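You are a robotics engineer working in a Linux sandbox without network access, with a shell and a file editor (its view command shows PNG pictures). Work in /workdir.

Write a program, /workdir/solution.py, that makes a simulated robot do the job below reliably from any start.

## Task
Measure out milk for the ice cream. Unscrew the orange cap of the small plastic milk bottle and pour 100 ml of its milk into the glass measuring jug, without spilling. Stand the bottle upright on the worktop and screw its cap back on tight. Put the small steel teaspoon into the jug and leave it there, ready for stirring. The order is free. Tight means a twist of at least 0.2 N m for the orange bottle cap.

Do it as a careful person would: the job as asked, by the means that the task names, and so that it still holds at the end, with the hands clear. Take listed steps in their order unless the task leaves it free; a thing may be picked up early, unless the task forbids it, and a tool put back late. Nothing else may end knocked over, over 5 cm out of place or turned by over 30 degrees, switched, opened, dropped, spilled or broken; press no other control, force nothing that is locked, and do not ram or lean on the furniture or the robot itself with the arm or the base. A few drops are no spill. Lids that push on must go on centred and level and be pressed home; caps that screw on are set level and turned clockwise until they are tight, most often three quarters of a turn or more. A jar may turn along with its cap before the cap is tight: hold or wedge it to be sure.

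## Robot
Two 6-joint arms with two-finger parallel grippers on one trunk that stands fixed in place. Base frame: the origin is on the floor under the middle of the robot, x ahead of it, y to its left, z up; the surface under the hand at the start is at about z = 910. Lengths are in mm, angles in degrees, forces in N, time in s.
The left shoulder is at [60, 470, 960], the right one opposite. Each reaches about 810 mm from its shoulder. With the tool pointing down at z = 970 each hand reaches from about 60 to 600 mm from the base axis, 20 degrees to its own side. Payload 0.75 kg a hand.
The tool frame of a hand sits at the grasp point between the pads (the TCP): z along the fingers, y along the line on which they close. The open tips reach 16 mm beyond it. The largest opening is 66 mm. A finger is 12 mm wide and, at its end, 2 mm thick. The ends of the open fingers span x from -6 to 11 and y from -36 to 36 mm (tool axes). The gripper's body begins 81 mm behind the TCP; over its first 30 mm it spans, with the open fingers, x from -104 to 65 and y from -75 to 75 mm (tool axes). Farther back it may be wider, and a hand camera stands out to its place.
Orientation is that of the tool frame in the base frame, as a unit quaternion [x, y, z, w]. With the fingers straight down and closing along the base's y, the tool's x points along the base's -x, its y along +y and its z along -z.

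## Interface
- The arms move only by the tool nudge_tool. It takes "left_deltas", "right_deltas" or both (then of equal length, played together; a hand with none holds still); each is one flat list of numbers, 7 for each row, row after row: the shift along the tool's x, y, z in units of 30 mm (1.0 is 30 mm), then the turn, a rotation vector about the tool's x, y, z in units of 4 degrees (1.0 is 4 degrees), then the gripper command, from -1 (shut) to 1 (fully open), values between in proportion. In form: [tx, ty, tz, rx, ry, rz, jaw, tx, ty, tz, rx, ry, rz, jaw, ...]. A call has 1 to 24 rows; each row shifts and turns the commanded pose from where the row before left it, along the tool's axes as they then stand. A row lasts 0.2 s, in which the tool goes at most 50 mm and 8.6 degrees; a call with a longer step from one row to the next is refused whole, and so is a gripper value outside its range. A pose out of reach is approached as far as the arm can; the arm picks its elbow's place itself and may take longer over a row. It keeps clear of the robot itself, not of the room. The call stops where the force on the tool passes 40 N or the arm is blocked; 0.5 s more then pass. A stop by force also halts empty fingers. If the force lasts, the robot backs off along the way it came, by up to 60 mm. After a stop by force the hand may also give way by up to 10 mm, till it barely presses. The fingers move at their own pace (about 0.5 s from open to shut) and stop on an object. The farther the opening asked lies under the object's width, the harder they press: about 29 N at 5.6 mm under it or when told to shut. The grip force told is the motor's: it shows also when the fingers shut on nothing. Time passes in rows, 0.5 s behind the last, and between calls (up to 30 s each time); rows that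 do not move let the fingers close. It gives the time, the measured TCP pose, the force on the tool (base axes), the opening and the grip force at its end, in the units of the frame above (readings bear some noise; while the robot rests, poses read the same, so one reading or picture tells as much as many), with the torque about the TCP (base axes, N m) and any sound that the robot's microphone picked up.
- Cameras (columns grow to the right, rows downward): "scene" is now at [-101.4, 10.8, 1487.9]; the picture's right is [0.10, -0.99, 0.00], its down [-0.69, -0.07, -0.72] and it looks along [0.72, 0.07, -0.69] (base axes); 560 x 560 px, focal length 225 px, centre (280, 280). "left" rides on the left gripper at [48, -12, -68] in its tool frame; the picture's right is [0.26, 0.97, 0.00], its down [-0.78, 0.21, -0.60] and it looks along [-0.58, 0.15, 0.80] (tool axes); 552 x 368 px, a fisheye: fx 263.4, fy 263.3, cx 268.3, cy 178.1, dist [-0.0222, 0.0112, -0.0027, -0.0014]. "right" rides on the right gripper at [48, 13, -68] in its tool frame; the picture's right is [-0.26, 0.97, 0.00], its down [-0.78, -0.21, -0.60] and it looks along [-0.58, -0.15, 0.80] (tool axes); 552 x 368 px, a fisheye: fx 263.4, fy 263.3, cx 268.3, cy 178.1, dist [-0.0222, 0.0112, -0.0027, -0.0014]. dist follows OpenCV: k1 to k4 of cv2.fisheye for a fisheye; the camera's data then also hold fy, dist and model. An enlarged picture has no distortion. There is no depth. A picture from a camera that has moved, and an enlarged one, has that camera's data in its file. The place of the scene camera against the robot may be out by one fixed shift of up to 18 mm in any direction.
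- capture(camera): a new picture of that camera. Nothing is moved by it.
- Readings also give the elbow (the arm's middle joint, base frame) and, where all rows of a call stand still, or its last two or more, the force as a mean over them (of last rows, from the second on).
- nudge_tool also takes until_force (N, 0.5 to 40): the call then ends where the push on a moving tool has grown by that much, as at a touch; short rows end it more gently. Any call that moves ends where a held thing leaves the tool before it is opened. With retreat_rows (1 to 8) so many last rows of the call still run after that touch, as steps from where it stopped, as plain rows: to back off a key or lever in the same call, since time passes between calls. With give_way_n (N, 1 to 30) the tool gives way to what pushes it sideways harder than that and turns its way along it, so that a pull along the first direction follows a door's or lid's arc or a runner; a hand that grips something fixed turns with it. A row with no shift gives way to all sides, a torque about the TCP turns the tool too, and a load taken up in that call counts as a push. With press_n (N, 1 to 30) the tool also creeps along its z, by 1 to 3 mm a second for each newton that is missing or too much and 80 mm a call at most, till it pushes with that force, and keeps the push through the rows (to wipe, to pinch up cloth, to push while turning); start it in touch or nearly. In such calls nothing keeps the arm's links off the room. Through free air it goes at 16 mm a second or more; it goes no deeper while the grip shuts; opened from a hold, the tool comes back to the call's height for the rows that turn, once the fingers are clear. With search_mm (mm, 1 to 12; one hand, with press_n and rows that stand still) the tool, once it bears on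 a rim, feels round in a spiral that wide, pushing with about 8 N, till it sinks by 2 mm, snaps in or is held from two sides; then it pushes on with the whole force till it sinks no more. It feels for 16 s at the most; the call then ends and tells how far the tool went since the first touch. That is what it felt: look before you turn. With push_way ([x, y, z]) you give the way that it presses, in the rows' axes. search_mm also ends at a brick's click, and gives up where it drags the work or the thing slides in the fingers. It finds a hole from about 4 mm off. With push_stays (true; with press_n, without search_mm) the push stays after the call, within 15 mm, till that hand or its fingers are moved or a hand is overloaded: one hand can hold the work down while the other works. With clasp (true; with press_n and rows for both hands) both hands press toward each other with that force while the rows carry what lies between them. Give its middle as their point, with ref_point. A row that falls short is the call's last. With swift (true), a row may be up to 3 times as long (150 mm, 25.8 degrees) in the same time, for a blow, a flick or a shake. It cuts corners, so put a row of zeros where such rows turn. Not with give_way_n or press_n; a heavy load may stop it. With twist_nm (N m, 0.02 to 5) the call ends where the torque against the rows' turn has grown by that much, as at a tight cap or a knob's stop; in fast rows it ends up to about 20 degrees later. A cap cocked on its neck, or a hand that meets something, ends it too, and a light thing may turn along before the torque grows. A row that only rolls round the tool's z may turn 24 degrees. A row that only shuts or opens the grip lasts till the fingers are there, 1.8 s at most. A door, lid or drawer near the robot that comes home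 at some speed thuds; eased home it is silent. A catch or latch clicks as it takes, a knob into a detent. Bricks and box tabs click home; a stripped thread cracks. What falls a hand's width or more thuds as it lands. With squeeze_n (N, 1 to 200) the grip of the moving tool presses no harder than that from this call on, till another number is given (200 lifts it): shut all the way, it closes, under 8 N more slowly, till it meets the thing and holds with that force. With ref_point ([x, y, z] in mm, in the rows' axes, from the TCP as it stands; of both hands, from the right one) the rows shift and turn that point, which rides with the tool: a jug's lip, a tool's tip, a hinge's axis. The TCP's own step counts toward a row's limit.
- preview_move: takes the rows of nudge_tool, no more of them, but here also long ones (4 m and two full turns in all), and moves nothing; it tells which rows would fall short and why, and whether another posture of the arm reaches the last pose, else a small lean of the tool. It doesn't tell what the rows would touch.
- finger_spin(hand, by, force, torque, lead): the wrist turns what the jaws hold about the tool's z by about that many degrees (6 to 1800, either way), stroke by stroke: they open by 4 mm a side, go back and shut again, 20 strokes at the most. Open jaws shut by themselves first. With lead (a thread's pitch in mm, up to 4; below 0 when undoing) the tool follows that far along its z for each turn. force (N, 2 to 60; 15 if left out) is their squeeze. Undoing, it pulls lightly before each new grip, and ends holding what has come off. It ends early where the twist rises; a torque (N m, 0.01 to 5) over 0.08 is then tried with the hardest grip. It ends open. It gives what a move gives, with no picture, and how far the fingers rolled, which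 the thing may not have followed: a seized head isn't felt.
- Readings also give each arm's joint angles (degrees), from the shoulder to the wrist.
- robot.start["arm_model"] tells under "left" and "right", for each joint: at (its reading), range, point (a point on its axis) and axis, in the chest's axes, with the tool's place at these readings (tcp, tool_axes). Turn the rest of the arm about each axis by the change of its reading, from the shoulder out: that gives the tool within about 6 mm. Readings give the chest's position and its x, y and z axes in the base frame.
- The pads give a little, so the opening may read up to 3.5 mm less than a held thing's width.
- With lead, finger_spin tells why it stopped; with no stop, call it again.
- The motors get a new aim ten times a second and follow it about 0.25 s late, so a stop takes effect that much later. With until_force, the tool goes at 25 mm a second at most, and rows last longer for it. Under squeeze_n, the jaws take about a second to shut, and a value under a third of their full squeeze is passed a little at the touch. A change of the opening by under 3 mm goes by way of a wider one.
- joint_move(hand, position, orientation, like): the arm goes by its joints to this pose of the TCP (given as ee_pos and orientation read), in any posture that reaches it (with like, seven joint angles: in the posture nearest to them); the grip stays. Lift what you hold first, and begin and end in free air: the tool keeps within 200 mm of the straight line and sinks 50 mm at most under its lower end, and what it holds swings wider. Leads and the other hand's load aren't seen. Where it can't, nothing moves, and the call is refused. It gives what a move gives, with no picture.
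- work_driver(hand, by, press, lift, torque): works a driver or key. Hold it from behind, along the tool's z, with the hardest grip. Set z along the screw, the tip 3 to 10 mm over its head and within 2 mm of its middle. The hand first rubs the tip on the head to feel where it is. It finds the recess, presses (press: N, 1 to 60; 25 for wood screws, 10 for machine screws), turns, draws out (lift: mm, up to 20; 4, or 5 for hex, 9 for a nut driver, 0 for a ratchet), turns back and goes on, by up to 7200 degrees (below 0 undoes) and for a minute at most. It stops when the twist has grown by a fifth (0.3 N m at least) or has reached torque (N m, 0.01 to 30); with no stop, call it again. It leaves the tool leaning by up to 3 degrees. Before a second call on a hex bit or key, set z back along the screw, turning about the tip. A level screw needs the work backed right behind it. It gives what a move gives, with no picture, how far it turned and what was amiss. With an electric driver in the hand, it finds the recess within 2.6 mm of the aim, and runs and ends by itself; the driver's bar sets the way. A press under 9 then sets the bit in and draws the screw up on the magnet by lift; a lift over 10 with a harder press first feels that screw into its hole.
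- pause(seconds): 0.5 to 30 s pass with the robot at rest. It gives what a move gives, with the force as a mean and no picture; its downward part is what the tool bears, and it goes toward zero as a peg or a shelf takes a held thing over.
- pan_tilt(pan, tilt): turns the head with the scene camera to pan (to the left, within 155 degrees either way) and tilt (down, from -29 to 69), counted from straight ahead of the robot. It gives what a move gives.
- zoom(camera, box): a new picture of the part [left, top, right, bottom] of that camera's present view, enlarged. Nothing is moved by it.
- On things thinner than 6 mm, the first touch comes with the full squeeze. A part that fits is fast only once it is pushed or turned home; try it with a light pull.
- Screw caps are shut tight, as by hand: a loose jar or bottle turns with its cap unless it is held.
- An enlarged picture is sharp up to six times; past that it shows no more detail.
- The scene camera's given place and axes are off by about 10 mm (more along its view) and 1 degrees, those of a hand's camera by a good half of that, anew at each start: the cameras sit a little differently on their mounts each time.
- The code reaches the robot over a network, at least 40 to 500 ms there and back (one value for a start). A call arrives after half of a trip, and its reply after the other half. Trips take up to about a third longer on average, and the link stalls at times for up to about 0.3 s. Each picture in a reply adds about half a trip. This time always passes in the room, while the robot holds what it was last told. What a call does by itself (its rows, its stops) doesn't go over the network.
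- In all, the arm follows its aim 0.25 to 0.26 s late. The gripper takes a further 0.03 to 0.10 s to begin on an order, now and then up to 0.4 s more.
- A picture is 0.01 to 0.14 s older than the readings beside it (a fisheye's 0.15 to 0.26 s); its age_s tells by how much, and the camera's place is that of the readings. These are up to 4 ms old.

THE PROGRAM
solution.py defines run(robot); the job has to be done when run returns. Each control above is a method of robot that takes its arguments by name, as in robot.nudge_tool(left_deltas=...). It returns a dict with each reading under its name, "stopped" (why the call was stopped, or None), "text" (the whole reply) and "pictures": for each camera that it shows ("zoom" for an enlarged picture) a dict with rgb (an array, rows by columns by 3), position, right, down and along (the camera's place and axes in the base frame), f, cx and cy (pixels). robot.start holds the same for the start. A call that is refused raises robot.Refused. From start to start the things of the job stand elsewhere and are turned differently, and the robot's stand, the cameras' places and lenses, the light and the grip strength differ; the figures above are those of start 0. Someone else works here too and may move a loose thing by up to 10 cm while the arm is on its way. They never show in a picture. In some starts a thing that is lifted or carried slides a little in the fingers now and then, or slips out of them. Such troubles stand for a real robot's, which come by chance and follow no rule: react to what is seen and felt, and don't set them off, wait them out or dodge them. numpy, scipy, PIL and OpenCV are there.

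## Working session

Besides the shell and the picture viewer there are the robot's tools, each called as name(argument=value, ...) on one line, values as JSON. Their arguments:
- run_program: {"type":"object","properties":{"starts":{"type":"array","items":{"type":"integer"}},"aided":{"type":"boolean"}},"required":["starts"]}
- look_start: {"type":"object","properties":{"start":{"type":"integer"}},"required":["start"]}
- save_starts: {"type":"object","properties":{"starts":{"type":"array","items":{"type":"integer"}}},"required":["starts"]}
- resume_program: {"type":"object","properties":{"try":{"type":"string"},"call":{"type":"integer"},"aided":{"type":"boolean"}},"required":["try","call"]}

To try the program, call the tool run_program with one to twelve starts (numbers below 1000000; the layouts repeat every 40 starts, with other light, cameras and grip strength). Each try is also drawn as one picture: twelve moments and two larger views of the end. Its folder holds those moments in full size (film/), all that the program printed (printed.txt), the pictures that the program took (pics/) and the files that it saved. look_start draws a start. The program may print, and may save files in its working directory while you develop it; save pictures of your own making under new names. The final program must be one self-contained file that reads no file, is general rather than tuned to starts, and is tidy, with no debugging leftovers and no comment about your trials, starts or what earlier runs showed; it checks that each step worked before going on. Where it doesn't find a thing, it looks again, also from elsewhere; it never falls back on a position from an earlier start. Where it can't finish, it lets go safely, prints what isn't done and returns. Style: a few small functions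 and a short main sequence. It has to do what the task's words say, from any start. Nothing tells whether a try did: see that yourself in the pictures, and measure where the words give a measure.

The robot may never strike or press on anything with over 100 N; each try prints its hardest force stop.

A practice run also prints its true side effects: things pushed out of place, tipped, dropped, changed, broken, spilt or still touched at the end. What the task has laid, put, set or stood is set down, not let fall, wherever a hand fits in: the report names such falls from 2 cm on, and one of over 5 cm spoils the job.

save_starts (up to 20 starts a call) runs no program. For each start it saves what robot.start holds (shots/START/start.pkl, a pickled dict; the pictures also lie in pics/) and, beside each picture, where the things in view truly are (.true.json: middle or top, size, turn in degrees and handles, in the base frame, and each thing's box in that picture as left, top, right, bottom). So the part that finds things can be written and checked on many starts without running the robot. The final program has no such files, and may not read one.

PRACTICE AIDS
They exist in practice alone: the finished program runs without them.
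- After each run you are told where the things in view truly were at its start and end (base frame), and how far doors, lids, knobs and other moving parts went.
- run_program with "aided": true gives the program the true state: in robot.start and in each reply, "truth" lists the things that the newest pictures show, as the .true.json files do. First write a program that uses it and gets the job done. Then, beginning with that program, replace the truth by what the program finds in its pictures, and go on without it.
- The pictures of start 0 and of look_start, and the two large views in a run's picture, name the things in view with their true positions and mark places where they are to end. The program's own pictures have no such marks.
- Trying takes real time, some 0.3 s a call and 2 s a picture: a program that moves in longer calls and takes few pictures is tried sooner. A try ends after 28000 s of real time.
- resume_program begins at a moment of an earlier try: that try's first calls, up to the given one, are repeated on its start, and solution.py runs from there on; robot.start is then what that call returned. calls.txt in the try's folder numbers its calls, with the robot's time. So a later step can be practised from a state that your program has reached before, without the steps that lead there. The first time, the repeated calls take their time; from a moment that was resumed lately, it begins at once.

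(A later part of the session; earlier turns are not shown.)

```bash
cd /workdir && cat src/g_bottle.py src/h_cap.py
```

```text
# ---------------------------------------------------------------- holding the bottle

GRIP_HEIGHT, GRIP_PITCH, CARRY_HEIGHT, LIFTING_REACH, ROLL = 68, 12, 140, 495, 160
SIDE_GRIP = Pose(Z * GRIP_HEIGHT, pointing(0, GRIP_PITCH))


def side_grasp(hand, place, tubes, backs=(0, 80, 170)):
    """The tool's pose round the bottle's label. It points a little forward of the arm, so that the wrist stays bent."""
    ahead = heading(place - hand.shoulder)
    options = [(abs(swing - 22), standing(place, ahead - hand.side * swing) @ SIDE_GRIP) for swing in range(16, 77, 6)]
    return best_of(options, lambda grasp: (hand.room(grasp.moved(-Z * back), tubes) for back in backs))


def top_grasp(hand, place, roll):
    """The tool's pose on the cap, rolled clockwise."""
    return Pose(standing(place) @ (Z * (CAP_MIDDLE + 7)), pointing(heading(place - hand.shoulder) - roll, 90))


def workplace(scene, pourer, helper):
    """A free place where one hand can hold the bottle from the side while the other turns its cap."""
    tubes = scene.tubes(pourer, bottle=False)

    def rooms(place):
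        yield helper.room(top_grasp(helper, place, 0) + Z * 20, tubes)
        yield from (side_grasp(hand, place, tubes)[0] for hand in (pourer, helper))
        yield from (gap(place, foot) - radius - wall - 60 for foot, radius, wall, _ in tubes)

    options = [(abs(x - 355) + abs(y - 130), standing([x, -helper.side * y]).p)
               for x, y in product((355, 380, 405), range(130, 251, 20))]
    place = best_of(options, rooms)[1]
    if SPOON in scene.places and gap(scene.places[SPOON] @ SPOON.middle, place) < 140:
        raise Failed("the teaspoon lies where the bottle has to stand")
    return place


def take_bottle(scene, hand):
    """Close a hand round the standing bottle, looking at it again and again on the way."""
    bottle = hand.own(scene.look_for(BOTTLE))
    for back in (170, 170, 100, 60, 40):
        room, grasp = side_grasp(hand, bottle.p, scene.tubes(hand, bottle=False))
        if room < -5:
            raise Failed(f"the {hand.name} hand has no room to grip the bottle")
        if gap(hand.goal.p, grasp.moved(-Z * back).p) > 110:
            hand.travel(grasp.moved(-Z * back))
        hand.go(grasp.moved(-Z * back), tries=3 if back < 100 else 1)
        bottle, before = scene.compare(hand, BOTTLE) if back == 170 else hand.locate(BOTTLE, bottle), bottle
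        if not bottle or back < 170 and gap(bottle.p, before.p) > 20:
            hand.go(grasp.moved(-Z * 170))
            raise Failed("the bottle was not where it had been")
    grasp = standing(bottle.p, heading(grasp.R[:, 2])) @ SIDE_GRIP
    hand.go(grasp.moved(-Z * 32), tries=3)
    if hand.move(grasp.moved(Z * 2), step=8) or not close_on_bottle(hand):
        hand.release()
        raise Failed("the bottle was not in the fingers")


def close_on_bottle(hand):
    if not 54 < hand.grip(-1) < 63:
        return False
    hand.seat = hand.pose.inv @ standing(hand.pose.p, heading(hand.pose.R[:, 2]))
    return check_seat(hand)


def check_seat(hand):
    """Look how the bottle sits in the fingers. Tells if they still hold it by its label, not by its narrow waist."""
    view = hand.look()
    guess = sweep(view, held_bottle_shape, [(hand.pose @ hand.seat).moved(Z * z) for z in range(-75, 10)], 3)
    bottle, share = fit(view, held_bottle_shape, guess, (3, 1, 4, 0.5, 3, 0.01), pivot=GRIP_HEIGHT)
    if hand.width <= 54:
        hand.seat = hand.seat.moved(Z * (hand.seat.inv.p[2] - WAIST))
    elif share > 0.4:
        hand.seat = hand.pose.inv @ bottle
    return hand.width > 54 and hand.seat.inv.p[2] < GRIP_HEIGHT + 12


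def stand_bottle(hand, place):
    """Lower the held bottle upright onto a place below it."""
    pose = standing(place, heading(hand.goal.R[:, 2])) @ hand.seat.inv
    if hand.pose.p[2] > pose.p[2] + 30:
        hand.move(pose + Z * 30, step=14)
    if not hand.touch_down(pose, 12, 40):
        raise Failed("the bottle did not meet the worktop")


def regrip(hand):
    """Let the bottle settle on the worktop, and take it anew by its label, coming down so as not to pull it up."""
    grasp = standing((hand.pose @ hand.seat).p, heading(hand.pose.R[:, 2])) @ SIDE_GRIP
    hand.grip(1)
    if np.linalg.norm(grasp.p - hand.pose.p) > 6:
        hand.move(grasp + Z * 6, step=5, tries=2)
        hand.move(grasp, step=3)
    if not close_on_bottle(hand):
        raise Failed("the bottle was not in the fingers")


def lift_bottle(hand):
    """Lift the held bottle higher than the jug. Where the arm is too far out to bear it, draw it in first."""
    hand.aim = hand.q
    for _ in range(3):
        excess = hand.stretch(hand.pose) - LIFTING_REACH
        if excess > 0:
            inward = -unit(hand.pose.R[:, 2] * [1, 1, 0])
            hand.move(hand.pose + inward * (excess + 15) + Z * 6, step=5, free=False)
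    hand.rest, hand.laden = hand.pose, True
    for height, step in ((25, 6), (CARRY_HEIGHT, 14)):
        stopped = hand.move(hand.rest + Z * height, step=step)
        if not check_seat(hand) or stopped:
            stand_bottle(hand, (hand.rest @ hand.seat).p)
            regrip(hand)
            raise Failed("the bottle slid in the fingers")


def bring_bottle(hand, grasp):
    """Carry the lifted bottle to where the hand would have it in that grasp, and stand it there."""
    bottle = grasp @ SIDE_GRIP.inv
    hand.go(bottle @ hand.seat.inv + Z * CARRY_HEIGHT, step=18, angle=4)
    check_seat(hand)
    stand_bottle(hand, bottle.p)


def fetch_bottle(scene, pourer, helper):
    """Stand the bottle at the workplace, unless it is there."""
    scene.let_go()
    scene.look_for(JUG)
    bottle = scene.look_for(BOTTLE)
    place = workplace(scene, pourer, helper)
    if gap(bottle.p, place) > 25:
        grasps = {hand: side_grasp(hand, hand.own(bottle).p, scene.tubes(hand, bottle=False)) for hand in scene.hands}
        hand = max(grasps, key=lambda hand: 10 * min(grasps[hand][0], 8) - hand.stretch(grasps[hand][1]))
        take_bottle(scene, hand)
        retry(lift_bottle, hand)
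        retry(bring_bottle, hand, side_grasp(hand, hand.own(standing(place)).p, scene.tubes(hand, bottle=False))[1])
        hand.release()
        scene.places[BOTTLE] = standing(place)


# ---------------------------------------------------------------- the cap
# A cap's pose is that of the bottle on which it would sit tight.

def twist(hand, angles, rise, **options):
    """Roll the held cap clockwise through some angles, rising evenly. Tells if it stopped early."""
    cap = hand.goal @ hand.seat
    poses = [cap.moved(Z * rise * k / len(angles), -Z * angle) @ hand.seat.inv for k, angle in enumerate(angles)]
    return hand.follow([hand.angles(pose) for pose in poses], free=False, **options)


def check_cap(hand, view):
    """Look how the cap sits in the fingers."""
    guess = sweep(view, held_cap_shape, [hand.pose @ (hand.seat + [x, 0, z])
                                         for x, z in product(range(-6, 7), range(-4, 13))], 3)
    cap, share = fit(view, held_cap_shape, guess, (3, 1, 3, 0.01, 0.01, 0.01), (6, 3, 2))
    if not 34 < hand.width < 44 or share < 0.4:
        raise Failed("the cap was not in the fingers")
    hand.seat = hand.pose.inv @ cap


def study_bottle(scene, hand):
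    """Look at the free-standing bottle from two sides, so that the hand learns to point straight down on it."""
    bottle = hand.own(scene.places[BOTTLE])
    for roll in (40 * hand.side, -40 * hand.side):
        first = roll * hand.side > 0
        (hand.travel if first else hand.go)(top_grasp(hand, bottle.p, roll).moved([105, 0, -45]))
        bottle = scene.compare(hand, BOTTLE) if first else hand.locate(BOTTLE, bottle)
        if not bottle:
            raise Failed(f"the {hand.name} hand did not see the bottle")
    return bottle


def grip_cap(hand, bottle):
    """Come down on the cap with the wrist rolled clockwise, looking at it on the way, and grip it by its middle."""
    hand.go(top_grasp(hand, bottle.p, 20) + Z * 45)
    for height in (40, 24, 0, 0, 0):
        grasp = top_grasp(hand, bottle.p, ROLL) + Z * (bottle.p[2] - WORKTOP)
        if height == 0 and np.linalg.norm(hand.pose.p - grasp.p) < 1.2:
            break
        hand.go(grasp + Z * height, step=8, angle=7, tries=1 if height else 2)
        view = hand.look()
        guess = sweep(view, cap_shape, shifted(bottle, height, 4), 8)
        bottle, share = fit(view, cap_shape, guess, (6, 6, 3, 0.01, 0.01, 0.01), (40, 20, 12, 6, 3, 2))
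        if share < 0.5:
            hand.go(grasp + Z * 45)
            raise Failed(f"the {hand.name} hand did not see the cap")
    hand.grip(-1)
    hand.seat = hand.pose.inv @ bottle
    check_cap(hand, hand.look())


def unscrew(hand):
    """Turn the gripped cap off and lift it. Gives the bottle's pose, turned as the cap was when it came off."""
    bottle = hand.pose @ hand.seat
    twist(hand, np.arange(0, -2 * ROLL - 1, -6.4), rise=4)
    hand.move(hand.goal + Z * 28, step=3, free=False)
    if (hand.pose @ hand.seat).p[2] - bottle.p[2] < 16:
        raise Failed("the cap did not come off")
    hand.rest = Pose(standing(bottle.p).p + [0, -150 * hand.side, TIPS], hand.goal.R)
    check_cap(hand, hand.look())
    return bottle.moved(angles=Z * 2 * ROLL)


def find_neck(hand, bottle, shape, within):
    """Look past the held cap at the neck, within some mm of where it is expected. Gives the bottle's pose."""
    view = hand.look()
    check_cap(hand, view)
    guess = sweep(view, shape, shifted(bottle, within, 1.5), 2)
    view = zoom(hand.robot, hand.name, view, guess @ (Z * NECK), 70)
    bottle, share = fit(view, shape, guess, (3, 3, 3, 0.01, 0.01, 0.01), (12, 6, 3, 3))
    if share < 0.35:
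        raise Failed("the bottle's neck was not seen")
    return bottle


def search_neck(hand, bottle):
    """Find the neck with the held cap beside it; where it does not show, from other sides."""
    for shift, within in (([-25, 0, -42], 21), ([-45, 20, -42], 36), ([-45, -20, -42], 36)):
        hand.travel((bottle @ hand.seat.inv).moved(shift))
        with suppress(Failed):
            return find_neck(hand, bottle, neck_shape, within)
    raise Failed("the bottle's neck was not found")


def set_cap_on(hand, bottle, aside):
    """Centre the held cap over the neck, `aside` from where that seems to be, and lower it. Tells if it went on.

    For each correction the cap rises and comes down anew, as the joints repeat best when they keep their way.
    It is aimed a little outwards, as the arm gives towards its shoulder when the cap meets the rim.
    """
    def height():
        return (hand.pose @ hand.seat).p[2] - bottle.p[2]

    target, outward = bottle @ hand.seat.inv, unit((bottle.p - hand.shoulder) * [1, 1, 0])
    for _ in range(6):
        target.p[2] = (bottle @ hand.seat.inv).p[2]
        hand.go(swung(target, 4 * np.cross(Z, outward)) + Z * 32, step=8, free=False)
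        hand.go(target + Z * 19, step=3, free=False)
        bottle = find_neck(hand, bottle, half_neck_shape, 4.5)
        off = (bottle @ (aside + Z * NECK) + 0.7 * outward - hand.pose @ hand.seat @ (Z * NECK)) * [1, 1, 0]
        if np.linalg.norm(off) < 1:
            break
        target = swung(target, 0.7 * off)
    hand.move(hand.goal - Z * (height() - 6), step=3, free=False)
    if height() < 13.5:
        hand.move(hand.goal - Z * 8, step=3, free=False)
    return height() < 9


def screw_on(hand, bottle):
    """Set the held cap on the neck and turn it until it is tight. If it binds or spins, undo it and set it anew."""
    bottle = search_neck(hand, bottle)
    for k in range(12):
        if not set_cap_on(hand, bottle, turn(Z * 137 * k) @ X * 0.35 * np.sqrt(k)):
            continue
        start = hand.q[5]
        stopped = twist(hand, np.arange(0, 2 * ROLL + 1, 4), rise=-3, twist_nm=0.3)
        turned = abs(hand.q[5] - start)
        if stopped and turned > 250:
            hand.send([hand.command.moved(angles=Z * 0.6 * k) for k in range(1, 5)])
            hand.rest = None
            return
        twist(hand, np.linspace(0, -turned - 12, 50), rise=6)
    raise Failed("the cap did not go on")


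def even_out(pourer, helper):
    """A shift for the bottle's place that leaves both arms some reach, as a stretched one sets the cap badly."""
    excess = helper.stretch(helper.pose) - pourer.stretch(pourer.pose) + 75
    return -helper.side * Y * np.clip(excess / 2, 0, 30)


def open_bottle(scene, pourer, helper):
    """Leaves the bottle standing in one hand and its cap in the other. Gives the bottle's pose as that one sees it."""
    fetch_bottle(scene, pourer, helper)
    place = scene.look_for(BOTTLE, again=False).p
    bottle = study_bottle(scene, helper)
    take_bottle(scene, pourer)
    if gap(scene.places[BOTTLE].p, place) > 10:
        raise Failed("the bottle was moved")
    grip_cap(helper, bottle)
    return unscrew(helper)
```

```bash
cd /workdir && cat src/i_pour.py src/z_run.py
```

```text
# ---------------------------------------------------------------- pouring

MILK, JUG_FLOOR, MOUTH, FLOW, ML_PER_DEGREE = 100, 7, 180, 75, 13


def milk_in(view, jug):
    """How many ml the jug holds; 0 if no milk shows.

    Where the milk climbs the glass, a band 3.1 mm high shows above its level. Else its far edge alone has to do.
    """
    def clarity(channel, least, angles):
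        edges = (arc(jug.inv @ view.camera.p, jug_bore(z), z, angles) for z in JUG_FLOOR + depths)
        return ndimage.gaussian_filter1d(
            [contrast(view, jug, [Edge(channel, least, edge, towards_axis(edge))], 1) for edge in edges], 4)

    depths = np.arange(3, 36, 0.1)
    far, near = clarity("bright", 0.02, np.linspace(105, 255, 70)), clarity("white", 0.012, np.linspace(-70, 70, 70))
    climbing = near[:-31] - near[31:] + far[31:]
    if climbing.max() > 1:
        depth = depths[climbing.argmax()]
    else:
        depth = depths[far.argmax()] - 1.4 if far.max() > 0.42 else 0
    return np.pi * jug_bore(JUG_FLOOR + depth / 2) ** 2 * depth / 1000


def gauge(scene, added=0):
    """Read the milk in the jug, or reckon with what was added where it does not show. Tells if the jug stayed put."""
    view, jug = scene.head.study_jug(scene.places[JUG])
    seen = milk_in(view, jug)
    scene.volume = seen if seen > scene.volume - 8 else scene.volume + added
    return gap(scene.head.grounded(jug).p, scene.places[JUG].p) < 12


def tipping(hand, jug, azimuth, tilt):
    """The tool's pose with the held bottle beside the jug and higher than its rim, tipped towards it."""
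    label = standing(jug.p, azimuth).moved([0, -130 * hand.side, JUG_TOP + np.interp(tilt, [0, 60], [90, 62])])
    bottle = label.moved(angles=-X * hand.side * tilt).moved(-Z * GRIP_HEIGHT)
    return Pose(bottle @ (Z * MOUTH), (bottle @ SIDE_GRIP).R).moved(-(hand.seat @ (Z * MOUTH)))


def pouring_azimuth(hand, jug, tubes):
    azimuths = heading(jug.p - hand.shoulder) - hand.side * np.arange(30, 81, 5)
    return best_of([(abs(azimuth - 12), azimuth) for azimuth in azimuths],
                   lambda azimuth: (hand.room(tipping(hand, jug, azimuth, tilt), tubes) for tilt in (0, 50, 90)))[1]


def dose(scene, hand, pose):
    """Tip the bottle a little further each time, and let the milk settle in between, until the jug holds enough.

    Only the wrist rolls, away from the pose for FLOW degrees, as it repeats best.
    """
    def hold(tilt, angle):
        hand.go(pose.moved(angles=Z * hand.side * (FLOW - tilt)), angle=angle)
        scene.robot.pause(seconds=3)

    step = 0
    while scene.tilt < 90:
        hold(scene.tilt - 12, 2)
        if not gauge(scene, ML_PER_DEGREE * step):
            raise Failed("the jug was moved")
        if scene.volume > MILK - 4:
            return
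        if not check_seat(hand):
            raise Failed("the bottle slid in the fingers")
        step = min(0.6 * (MILK - 3 - scene.volume) / ML_PER_DEGREE, 2.5)
        scene.tilt += step
        hold(scene.tilt, 1.2)
    raise Failed("the milk was not seen to reach its mark")


def pour_milk(scene, hand, grasp):
    """Lift the open bottle, pour, and stand it again where the hand has it in that grasp."""
    retry(lift_bottle, hand)
    jug = hand.own(scene.look_for(JUG, again=False))
    tipped = partial(tipping, hand, jug, pouring_azimuth(hand, jug, scene.tubes(hand, bottle=False)))
    try:
        hand.go(tipped(0), step=18, angle=4)
        hand.go(tipped(30), angle=3)
        dose(scene, hand, tipped(FLOW))
    finally:
        if hand.seat:
            for tilt in (30, 0):
                if (hand.goal @ hand.seat).R[2, 2] < np.cos(np.radians(tilt + 10)):
                    hand.move(tipped(tilt), angle=3)
            retry(bring_bottle, hand, grasp)
            regrip(hand)
    gauge(scene)
    if scene.volume < MILK - 7:
        raise Failed(f"the jug holds only {scene.volume:.0f} ml")


# ---------------------------------------------------------------- the job

def measure_out_milk(scene, to_do):
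    jug = scene.look_for(JUG)
    pourer, helper = sorted(scene.hands, key=lambda hand: gap(hand.shoulder, jug.p))
    bottle = retry(open_bottle, scene, pourer, helper, after=MISHAPS)
    shift = even_out(pourer, helper)
    grasp = standing((pourer.pose @ pourer.seat).p + shift, heading(pourer.pose.R[:, 2])) @ SIDE_GRIP
    helper.park()
    try:
        retry(pour_milk, scene, pourer, grasp)
        print(f"The jug holds {scene.volume:.0f} ml.")
        to_do.remove("pour the milk")
    except Failed as reason:
        print(f"Giving up on the milk, as {reason}.")
    retry(screw_on, helper, bottle + shift)
    scene.let_go()
    scene.look_for(BOTTLE)
    to_do.remove("screw the cap back on")


def place_spoon(scene, to_do):
    retry(put_spoon_in_jug, scene, after=MISHAPS)
    to_do.remove("put the teaspoon into the jug")


def run(robot):
    scene, to_do = Scene(robot), ["put the teaspoon into the jug", "pour the milk", "screw the cap back on"]
    for part in (place_spoon, measure_out_milk):
        try:
            part(scene, to_do)
        except (*MISHAPS, robot.Refused) as reason:
            print(f"Giving up, as {reason}.")
            with suppress(*MISHAPS, robot.Refused):
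                retry(scene.let_go, after=MISHAPS)
    print("Not done: " + "; ".join(to_do) + "." if to_do else "All done.")
```

View /tmp/jugs.png

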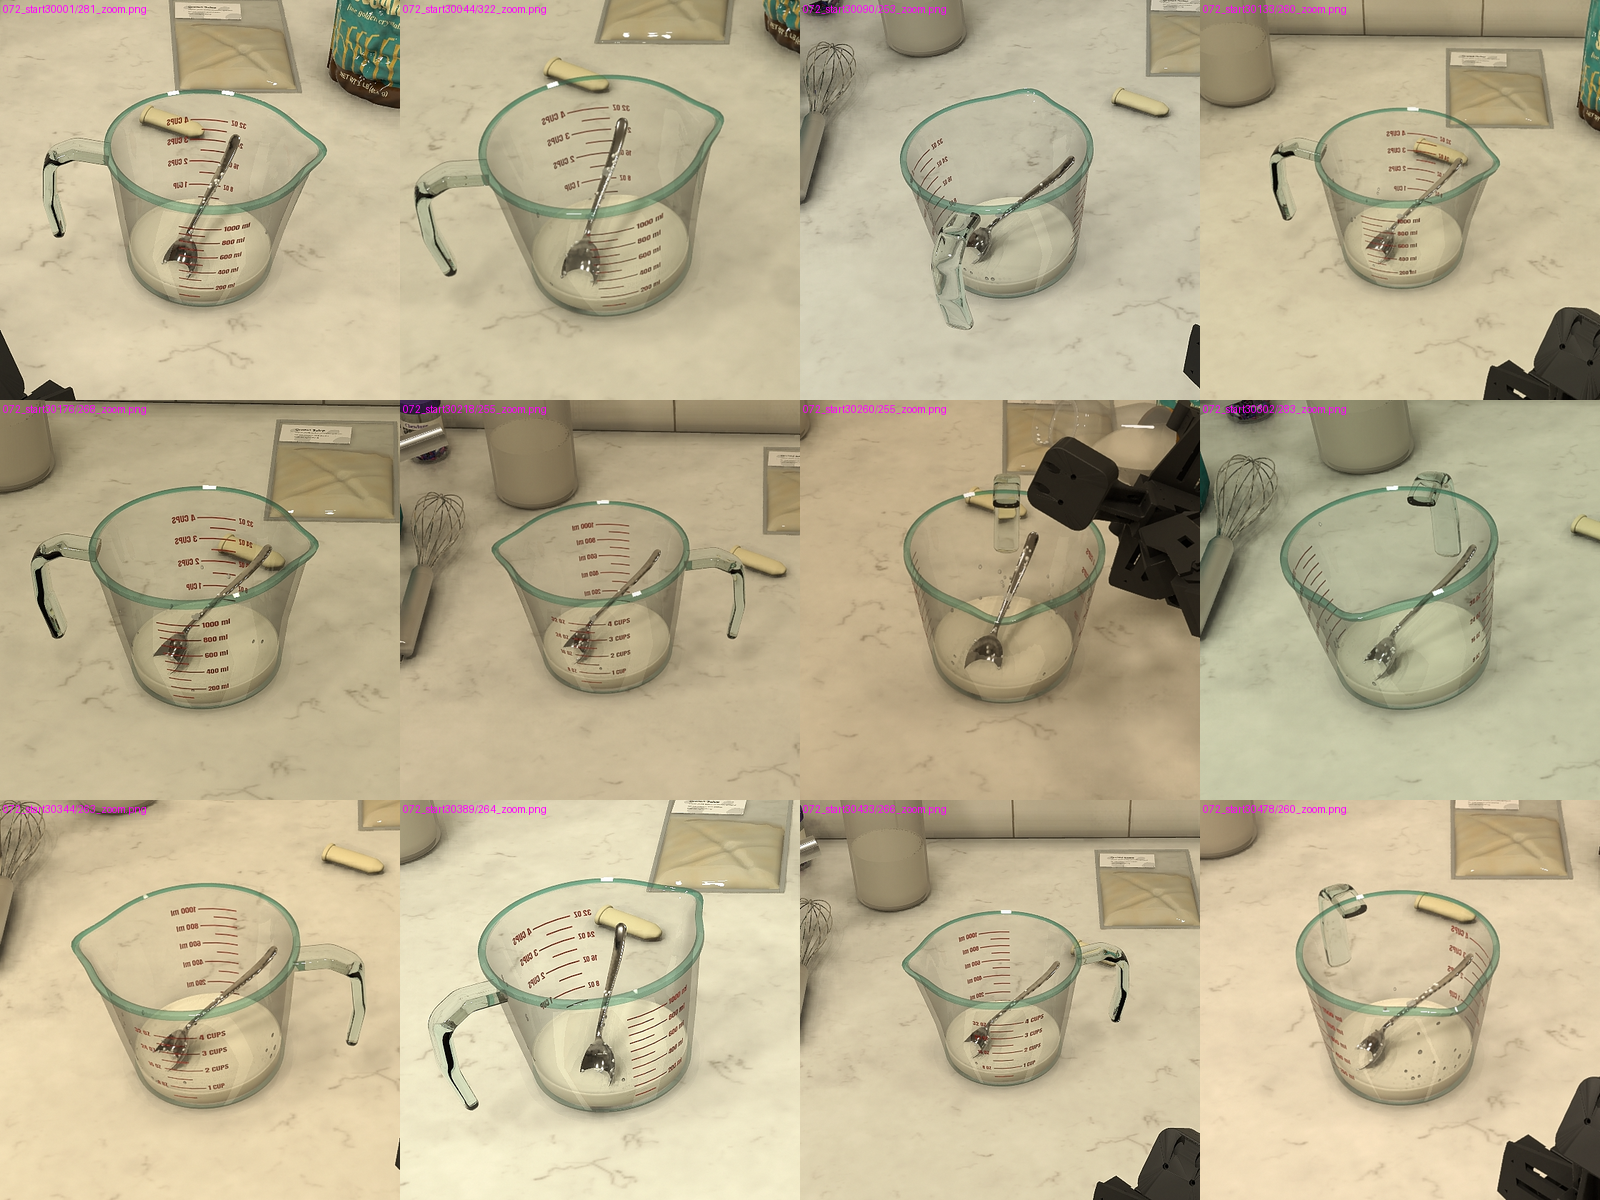

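View /tmp/bottles.png

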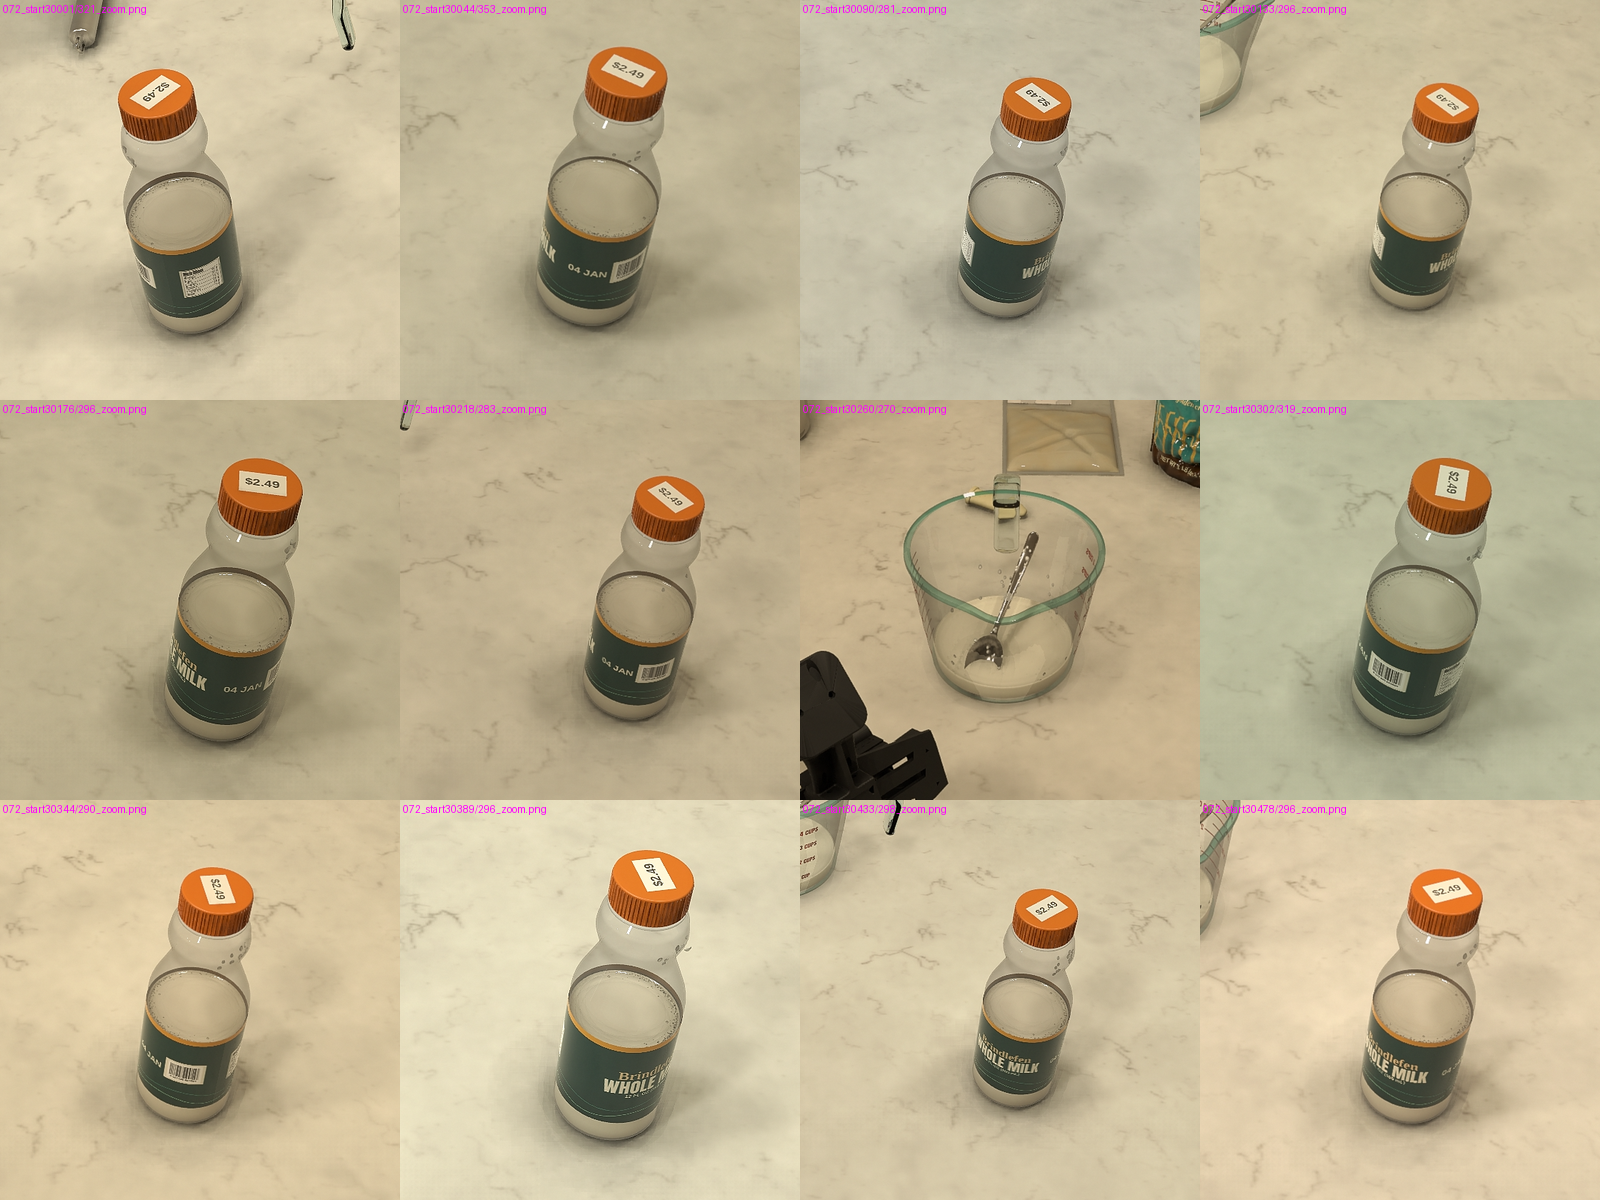

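View /workdir/runs/072_start30044/film.png

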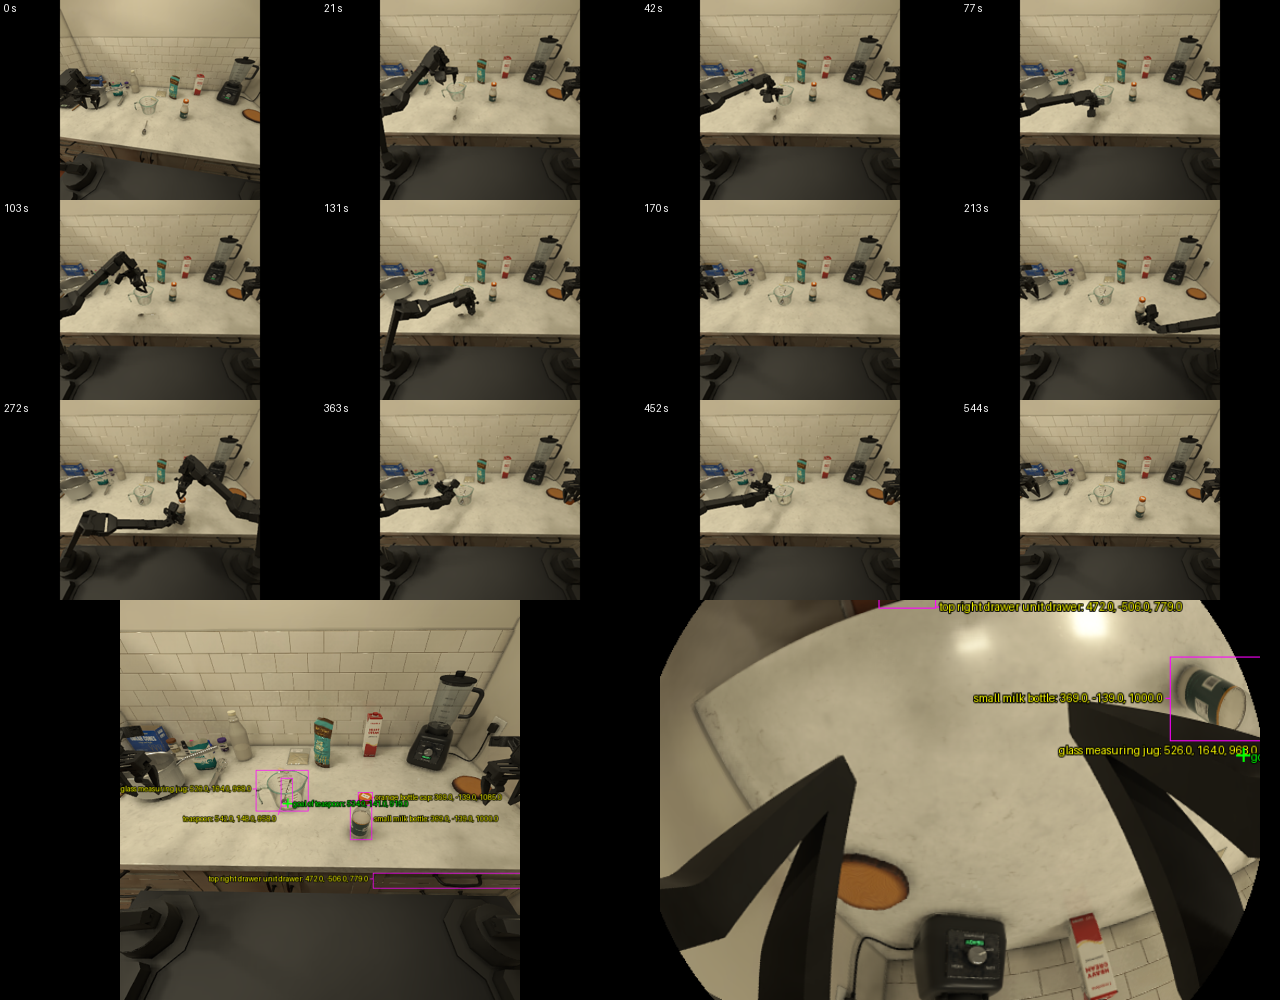

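```bash
cd /workdir && sed -n 1,75p runs/072_start30044/calls.txt | cut -c1-150; ls runs/072_start30044/pics | grep png | head -80 | tr '\n' ' '
```

```text
1 2.3 s pan_tilt
2 2.6 s capture
3 3.1 s zoom
4 3.6 s zoom
5 4.0 s zoom
6 4.7 s zoom
7 5.2 s zoom
8 5.6 s zoom
9 6.1 s zoom
10 6.5 s zoom
11 6.9 s zoom
12 7.5 s zoom
13 9.0 s zoom
14 10.4 s zoom
15 11.2 s zoom
16 14.2 s nudge_tool
17 14.8 s capture
18 15.3 s zoom
19 21.1 s nudge_tool
20 22.1 s nudge_tool
21 24.0 s nudge_tool
22 24.6 s capture
23 26.8 s nudge_tool
24 27.4 s capture
25 28.9 s nudge_tool
26 29.9 s nudge_tool
27 30.9 s nudge_tool
28 31.8 s nudge_tool
29 33.4 s nudge_tool
30 35.1 s nudge_tool
31 37.1 s nudge_tool
32 38.2 s nudge_tool
33 39.6 s nudge_tool
34 41.2 s nudge_tool
35 42.4 s nudge_tool
36 45.3 s nudge_tool
37 50.9 s nudge_tool
38 51.8 s nudge_tool
39 52.1 s zoom
40 52.6 s zoom
41 53.1 s zoom
42 53.9 s zoom
43 59.9 s nudge_tool
44 61.7 s nudge_tool
45 63.8 s nudge_tool
46 64.4 s capture
47 66.4 s nudge_tool
48 66.9 s capture
49 68.4 s nudge_tool
50 69.4 s nudge_tool
51 70.3 s nudge_tool
52 71.3 s nudge_tool
53 72.3 s nudge_tool
54 73.2 s nudge_tool
55 74.2 s nudge_tool
56 75.8 s nudge_tool
57 77.4 s nudge_tool
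58 79.5 s nudge_tool
59 85.1 s nudge_tool
60 88.6 s nudge_tool
61 90.6 s nudge_tool
62 91.8 s nudge_tool
63 92.8 s nudge_tool
64 93.8 s nudge_tool
65 94.7 s nudge_tool
66 95.8 s nudge_tool
67 96.8 s nudge_tool
68 98.8 s nudge_tool
69 100.1 s nudge_tool
70 102.7 s nudge_tool
71 106.9 s nudge_tool
72 107.2 s zoom
73 107.7 s zoom
74 108.3 s zoom
75 109.0 s zoom
000_left.png 000_right.png 000_scene.png 002_scene.png 003_zoom.png 004_zoom.png 005_zoom.png 006_zoom.png 007_zoom.png 008_zoom.png 009_zoom.png 010_zoom.png 011_zoom.png 012_zoom.png 013_zoom.png 015_zoom.png 016_zoom.png 019_left.png 020_zoom.png 025_left.png 028_left.png 047_zoom.png 048_zoom.png 049_zoom.png 050_zoom.png 055_left.png 058_left.png 088_zoom.png 089_zoom.png 090_zoom.png 092_zoom.png 096_left.png 098_left.png 100_left.png 103_left.png 119_zoom.png 122_left.png 131_zoom.png 132_zoom.png 134_zoom.png 135_zoom.png 136_zoom.png 141_right.png 142_zoom.png 144_right.png 146_right.png 150_right.png 153_right.png 158_right.png 160_right.png 163_right.png 165_right.png 177_zoom.png 182_right.png 184_right.png 185_zoom.png 190_left.png 192_left.png 194_left.png 198_left.png 203_left.png 209_left.png 213_right.png 215_right.png 218_right.png 221_right.png 224_right.png 226_right.png 232_right.png 239_left.png 241_left.png 242_zoom.png 248_zoom.png 249_left.png 255_zoom.png 256_left.png 262_zoom.png 263_left.png 268_zoom.png 269_left.png 
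```

```bash
cd /workdir && cat src/a_base.py src/d_hand.py
```

```text
"""Put the teaspoon into the jug, pour in 100 ml of milk and close the bottle again.

Lengths are in mm and angles in degrees. Things are found by fitting their outlines to the pictures.
"""
import time
from collections import namedtuple
from contextlib import suppress
from functools import partial
from itertools import chain, product

import cv2
import numpy as np
from scipy import ndimage
from scipy.spatial.transform import Rotation

X, Y, Z = np.eye(3)
WORKTOP = 910


class Failed(Exception):
    """A step that could not be done."""


class Dropped(Exception):
    """A hand has lost what it held, so that it has to be picked up anew."""


MISHAPS = Failed, Dropped


# ---------------------------------------------------------------- geometry

def unit(v):
    return v / np.linalg.norm(v, axis=-1, keepdims=True)


def turn(vector):
    return Rotation.from_rotvec(vector, degrees=True).as_matrix()


def rotvec(matrix):
    return Rotation.from_matrix(matrix).as_rotvec(degrees=True)


def heading(v):
    return np.degrees(np.arctan2(v[1], v[0]))


def gap(a, b):
    """Horizontal distance."""
    return np.linalg.norm((a - b)[..., :2], axis=-1)


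class Pose:
    """A place p with axes R. `@` chains poses or maps points, `+` shifts in the outer frame."""

    def __init__(self, p=(0, 0, 0), R=np.eye(3)):
        self.p, self.R = np.array(p, float), R

    def __matmul__(self, other):
        if isinstance(other, Pose):
            return Pose(self @ other.p, self.R @ other.R)
        return np.asarray(other) @ self.R.T + self.p

    def __add__(self, shift):
        return Pose(self.p + shift, self.R)

    def __sub__(self, shift):
        return Pose(self.p - shift, self.R)

    @property
    def inv(self):
        return Pose(-self.p @ self.R, self.R.T)

    def moved(self, shift=(0, 0, 0), angles=(0, 0, 0)):
        """Shifted and turned along its own axes."""
        return self @ Pose(shift, turn(angles))


def between(start, end, count):
    """Evenly spaced poses on the straight way from one pose to another, the last included."""
    shift, angles = end.p - start.p, rotvec(start.R.T @ end.R)
    return [Pose(start.p + shift * t, start.R @ turn(angles * t)) for t in np.arange(1, count + 1) / count]


def steps(start, end, step, angle):
    """How many steps of so many mm and degrees lie between two poses."""
    way = start.inv @ end
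    return int(max(np.linalg.norm(way.p) / step, np.linalg.norm(rotvec(way.R)) / angle)) + 1


def standing(place, yaw=0):
    return Pose([place[0], place[1], WORKTOP], turn(Z * yaw))


# ---------------------------------------------------------------- arms

UPPER_ARM, FOREARM, WRIST, BEND = 305.9, 300, 200, 11.31
LOWEST, HIGHEST = np.array([-170, -95, 40, -170, 12, -173]), np.array([170, 66, 170, 170, 124, 173])
FORWARD, EMPTY = turn(Y * 90), 0.6
HAND_BALLS = np.array([[0, 35, -30, 18], [0, -35, -30, 18], [0, 55, -95, 26], [0, -55, -95, 26], [0, 0, -115, 35],
                       [-82, 0, -100, 28], [-45, 0, -115, 22], [48, 0, -85, 25], [0, 0, -160, 35]])


def pointing(azimuth, pitch):
    """Tool axes that point that way and dip by `pitch`, with the hand's camera below."""
    return turn(Z * azimuth) @ turn(Y * pitch) @ FORWARD


def swung(pose, shift):
    """A tool's pose with the fingertips shifted a little to the side by the wrist, which has the least friction."""
    return Pose(pose.p + shift, turn(np.degrees(np.cross(pose.R[:, 2], shift)) / WRIST) @ pose.R)


def raised(pose, height):
    return pose + Z * max(WORKTOP + height - pose.p[2], 0)


class Arm:
    """The kinematics of one arm. Side is 1 for the right one and -1 for the left."""

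    def __init__(self, side):
        self.side, self.shoulder = side, np.array([60, -470 * side, 960])

    def elbow(self, q):
        return self.shoulder + turn(Z * self.side * q[0]) @ turn(Y * (q[1] + BEND)) @ Z * UPPER_ARM

    def tool(self, q):
        forearm = turn(Z * self.side * q[0]) @ turn(Y * (q[1] + q[2] - 90))
        axes = forearm @ turn(X * self.side * q[3]) @ turn(Y * q[4]) @ turn(X * self.side * q[5]) @ FORWARD
        return Pose(self.elbow(q) + forearm[:, 0] * FOREARM + axes[:, 2] * WRIST, axes)

    def stretch(self, pose):
        """How far out from the shoulder the wrist is."""
        return gap(pose @ (-Z * WRIST), self.shoulder)

    def joints(self, pose):
        wrist = pose @ (-Z * WRIST) - self.shoulder
        reach = np.linalg.norm(wrist)
        upper, lower = (np.degrees(np.arccos(np.clip((a * a + reach ** 2 - b * b) / (2 * a * reach), -1, 1)))
                        for a, b in ((UPPER_ARM, FOREARM), (FOREARM, UPPER_ARM)))
        rise = np.degrees(np.arcsin(wrist[2] / reach))
        lean, dip = 90 - rise - upper - BEND, lower - rise
        m = (turn(Z * heading(wrist)) @ turn(Y * dip)).T @ pose.R @ FORWARD.T
        roll, bend, spin = np.degrees([np.arctan2(m[1, 0], -m[2, 0]), np.arccos(np.clip(m[0, 0], -1, 1)),
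                                       np.arctan2(m[0, 1], m[0, 2])])
        return np.array([self.side * heading(wrist), lean, dip + 90 - lean, self.side * roll, bend, self.side * spin])

    def room(self, pose, tubes=()):
        """The least margin of a pose: in mm to the worktop and to upright tubes, and 2 for each degree of a joint."""
        q = self.joints(pose)
        balls = np.r_[pose @ HAND_BALLS[:, :3], np.linspace(pose @ (-Z * WRIST), self.elbow(q), 7)]
        radii = np.r_[HAND_BALLS[:, 3], [40] * 7]
        margins = [2 * (q - LOWEST), 2 * (HIGHEST - q), balls[:, 2] - radii - WORKTOP]
        for foot, radius, wall, height in tubes:
            outside = np.maximum([np.abs(gap(balls, foot) - radius) - wall, balls[:, 2] - WORKTOP - height], 0)
            margins.append(np.hypot(*outside) - radii)
        return min(margin.min() for margin in margins)


class Hand(Arm):
    """An arm with its gripper and camera. It learns two errors of its soft joints as it goes:

    `lag`, by how much each joint stays behind its command (a bias, and a part that depends on the way it turns),
    and `slack`, by how much each joint truly differs from its reading. `seat` is a held thing's pose in the tool frame,
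    and `rest` the tool's pose in which a lifted thing can be set down.
    """

    def __init__(self, robot, name):
        super().__init__(1 if name == "right" else -1)
        self.robot, self.name, self.jaw, self.laden = robot, name, 1, False
        self.lag = np.array([[0.05, 0.15], [-0.9, 1.1], [-0.1, 0.45], [0, 0.25], [0, 0.25], [0.05, 0.2]])
        self.lag_doubt = np.array([np.diag(sigma) ** 2 for sigma in [(0.1, 0.05), (0.4, 0.4)] + [(0.2, 0.07)] * 4])
        self.slack, self.landmark = np.zeros(6), np.zeros(2)
        self.slack_doubt = np.diag([1.5, 1.5, 1.5, 2.5, 2.5, 2.5, 500, 500]) ** 2
        self.read(robot.start)
        self.settle()
        self.last_look, self.sighting, self.seat, self.rest = self.q, None, None, None
        self.mount = self.find_mount(robot.start["pictures"][name])

    def find_mount(self, picture):
        """The camera's pose in the tool frame, corrected by the look of the open fingers."""
        given = self.pose.inv @ View(picture).camera
        view = View(picture, given)
        fingers, share = best_fit(fit(view, finger_shape, Pose(shift), [6] * 3 + [0.4] * 3, (40, 40, 20, 10, 5, 3))
                                  for shift in product((-10, 0, 10), repeat=3))
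        return fingers.inv @ given if share > 0.5 else given

    @property
    def pose(self):
        return self.tool(self.q + self.slack)

    @property
    def goal(self):
        return self.tool(self.aim + self.slack)

    def angles(self, pose, near=0):
        """The joint readings for a pose, within half a turn of `near`. It is drawn in as far as the arm needs."""
        while (self.joints(pose) - self.slack)[2] < LOWEST[2] - 3:
            pose = pose + 2 * unit((self.shoulder - pose @ (-Z * WRIST)) * [1, 1, 0.2])
        q = self.joints(pose) - self.slack
        return np.clip(q - 360 * np.round((q - near) / 360), LOWEST - 3, HIGHEST + 0.5)

    def read(self, reply):
        axes = Rotation.from_quat(reply[self.name + "_orientation"]).as_matrix()
        self.q = self.joints(Pose(reply[self.name + "_ee_pos"], axes))
        self.width = reply[self.name + "_width"]

    def settle(self):
        """Take the present readings as what was commanded, as they are after a stop."""
        self.aim, self.command, self.lead = self.q, self.tool(self.q), np.zeros(6)

    def load_changed(self):
        self.lag_doubt[:, 0, 0] += np.array([0.2, 0.4, 0.5, 0.5, 0.7, 0.3]) ** 2

    def strain(self, q):
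        """A factor on each joint's lag. That of the shoulder grows with the weight it bears."""
        return np.array([1, max(self.stretch(self.tool(q)) - 110 + 200 * self.laden, 130) / 340, 1, 1, 1, 1])

    def ahead(self, q):
        """The pose to command so that the joints come to q."""
        return self.tool(np.clip(q + self.lead * self.strain(q), LOWEST - 5, HIGHEST + 1.5))

    def send(self, poses, **options):
        """Command these poses, in rows rounded as the robot takes them. Tells if it stopped or fell short."""
        rows = []
        for pose in poses:
            for command in between(self.command, pose, steps(self.command, pose, 45, 8)):
                step = self.command.inv @ command
                shift, angles = step.p.round(1), rotvec(step.R).round(2)
                self.command = self.command.moved(shift, angles)
                rows.append([*(shift / 30), *(angles / 4), self.jaw])
        for first in range(0, len(rows), 24):
            deltas = np.ravel(rows[first:first + 24]).astype(float).tolist()
            reply = self.robot.nudge_tool(**{self.name + "_deltas": deltas}, **options)
            self.read(reply)
            stopped = reply["stopped"] or "out of reach" in reply["text"]
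            if stopped:
                self.settle()
                self.load_changed()
                break
        if self.seat and self.width < EMPTY:
            self.seat, self.laden = None, False
            raise Dropped(f"the {self.name} hand lost its hold")
        return stopped

    def follow(self, path, free=True, **options):
        """Go through joint angles, leading each joint by its lag. In free air, learn from what is left over."""
        start, way, poses = self.q, np.zeros(6), []
        last = self.q if path[0] is self.aim else self.aim
        for q in path:
            turning = np.abs(q - last) > 0.12
            way, last = np.where(turning, np.sign(q - last), way), np.where(turning, q, last)
            self.lead = np.where(turning, self.lag[:, 0] + way * self.lag[:, 1], self.lead)
            poses.append(self.ahead(q))
        stopped = self.send(poses, **options)
        if stopped:
            return stopped
        self.aim, far = path[-1], np.linalg.norm(self.q - start) / 60
        driven = np.maximum(way * (self.q - start), way * (self.aim - self.q)) > 0.08
        for j in np.flatnonzero(driven & free):
            doubt = self.lag_doubt[j] + np.diag([0.04 + 0.3 * far, 0.02 + (0.2 if j == 1 else 0.04) * far]) ** 2
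            h = np.array([1, way[j]]) * self.strain(self.q)[j]
            gain = doubt @ h / (h @ doubt @ h + (0.15 if j < 3 else 0.3) ** 2)
            self.lag[j] += gain * np.clip(self.aim[j] - self.q[j], -2, 2)
            self.lag_doubt[j] = doubt - np.outer(gain, h @ doubt)
        return None

    def move(self, pose, step=22, angle=5, tries=1, **options):
        """Go in a straight line, by so many mm and degrees a row. Further tries take out what is left."""
        path = [self.angles(each, self.aim) for each in between(self.goal, pose, steps(self.goal, pose, step, angle))]
        stopped = self.follow(path, **options)
        for _ in range(tries - 1):
            if not stopped and np.linalg.norm(self.pose.p - pose.p) > 0.8:
                stopped = self.follow([self.aim], **options)
        return stopped

    def travel(self, pose, height=250):
        """Rise to that height over the worktop, go over to a pose by the joints, and come down on it."""
        if self.goal.p[2] < WORKTOP + height - 20:
            self.go(raised(self.goal, height))
        path = [self.aim]
        for q in np.linspace(self.aim, self.angles(raised(pose, height)), 150):
            if steps(self.tool(path[-1]), self.tool(q), 26, 6) > 1:
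                path.append(q)
        if self.follow(path[1:] + [q]):
            raise Failed(f"the {self.name} hand was stopped on its way")
        if pose.p[2] < WORKTOP + height:
            self.go(pose)

    def go(self, pose, **options):
        """Like `move`, where nothing may be in the way."""
        if self.move(pose, **options):
            raise Failed(f"the {self.name} hand was stopped on its way")

    def touch_down(self, pose, above, below):
        """Sink past a pose until something bears the hand, and stay there, barely pressing. Tells if it touched."""
        self.move(pose + Z * above, step=10)
        offset = np.clip(self.pose.p[2] - self.goal.p[2], -3, 3)
        for height in np.arange(above - 5, -below - 8, -5):
            before = self.pose.p[2]
            stopped = self.move(pose + Z * height, free=False)
            if stopped or self.pose.p[2] > max(self.goal.p[2] + offset + 5.5, before - 1.5):
                self.aim, self.laden, self.rest = self.q, False, None
                self.send([self.ahead(self.q)])
                self.load_changed()
                return True
        return False

    def grip(self, jaw):
        self.jaw, self.seat, self.laden, self.rest = jaw, None, False, None
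        self.send([self.command] * 3)
        return self.width

    def release(self):
        """Open the fingers and draw them straight back."""
        self.grip(1)
        self.aim = self.q
        self.move(self.goal.moved(-Z * 36), step=4)
        self.move(self.goal.moved(-Z * (20 if self.goal.R[2, 2] < -0.7 else 120)))

    def look(self):
        """A picture from the hand, taken after the camera's delay has passed."""
        time.sleep(0.3)
        return View(self.robot.capture(camera=self.name)["pictures"][self.name], self.pose @ self.mount)

    def locate(self, thing, near, fresh=False):
        """Where an upright thing is, as this hand sees it, or None. `fresh` if it last looked at another."""
        quality, pose = find(self.look(), thing, near, 170)
        if quality < thing.enough:
            return None
        seen = self.pose.inv @ pose
        self.learn(seen, fresh)
        pose = self.pose @ seen
        return standing(pose @ thing.middle, heading(pose.R[:, 0]))

    def learn(self, seen, fresh):
        """Kalman update of the slack from a thing, seen in the tool frame, that stands upright on the worktop."""
        def error(state):
            thing = self.tool(self.q + state[:6]) @ seen
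            return np.r_[thing @ (Z * 120) - [*state[6:], WORKTOP + 120], np.degrees(axes @ thing.R[:, 2])]

        place = (self.pose @ seen).p
        along = unit((place - (self.pose @ self.mount).p) * [1, 1, 0])
        axes = np.array([along, np.cross(Z, along)])
        doubt = self.slack_doubt
        doubt[:6, :6] += np.eye(6) * (0.02 + (np.linalg.norm(self.q - self.last_look) / 150) ** 2)
        if fresh or np.linalg.norm(place[:2] - self.landmark) > 25:
            doubt[6:], doubt[:, 6:], self.landmark = 0, 0, place[:2]
            doubt[6:, 6:] = np.eye(2) * 500 ** 2
        state = np.r_[self.slack, self.landmark]
        slope = np.array([error(state + d) - error(state) for d in np.eye(8) / 100]).T * 100
        gain = doubt @ slope.T @ np.linalg.inv(slope @ doubt @ slope.T + np.diag([2, 2, 2, 2, 0.4]) ** 2)
        state -= gain @ error(state)
        self.slack, self.landmark, self.last_look = state[:6], state[6:], self.q
        self.slack_doubt = doubt - gain @ slope @ doubt

    def own(self, pose):
        """A pose that the head gave, shifted to where this hand finds it."""
        if self.sighting is None:
            return pose
        q, seen, by_head = self.sighting
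        return pose + (self.tool(q + self.slack) @ seen - by_head) * [1, 1, 0]

    def park(self):
        self.jaw = -1 if self.seat else 1
        self.travel(Pose([300, -470 * self.side, WORKTOP + 250], pointing(0, 90)))
```

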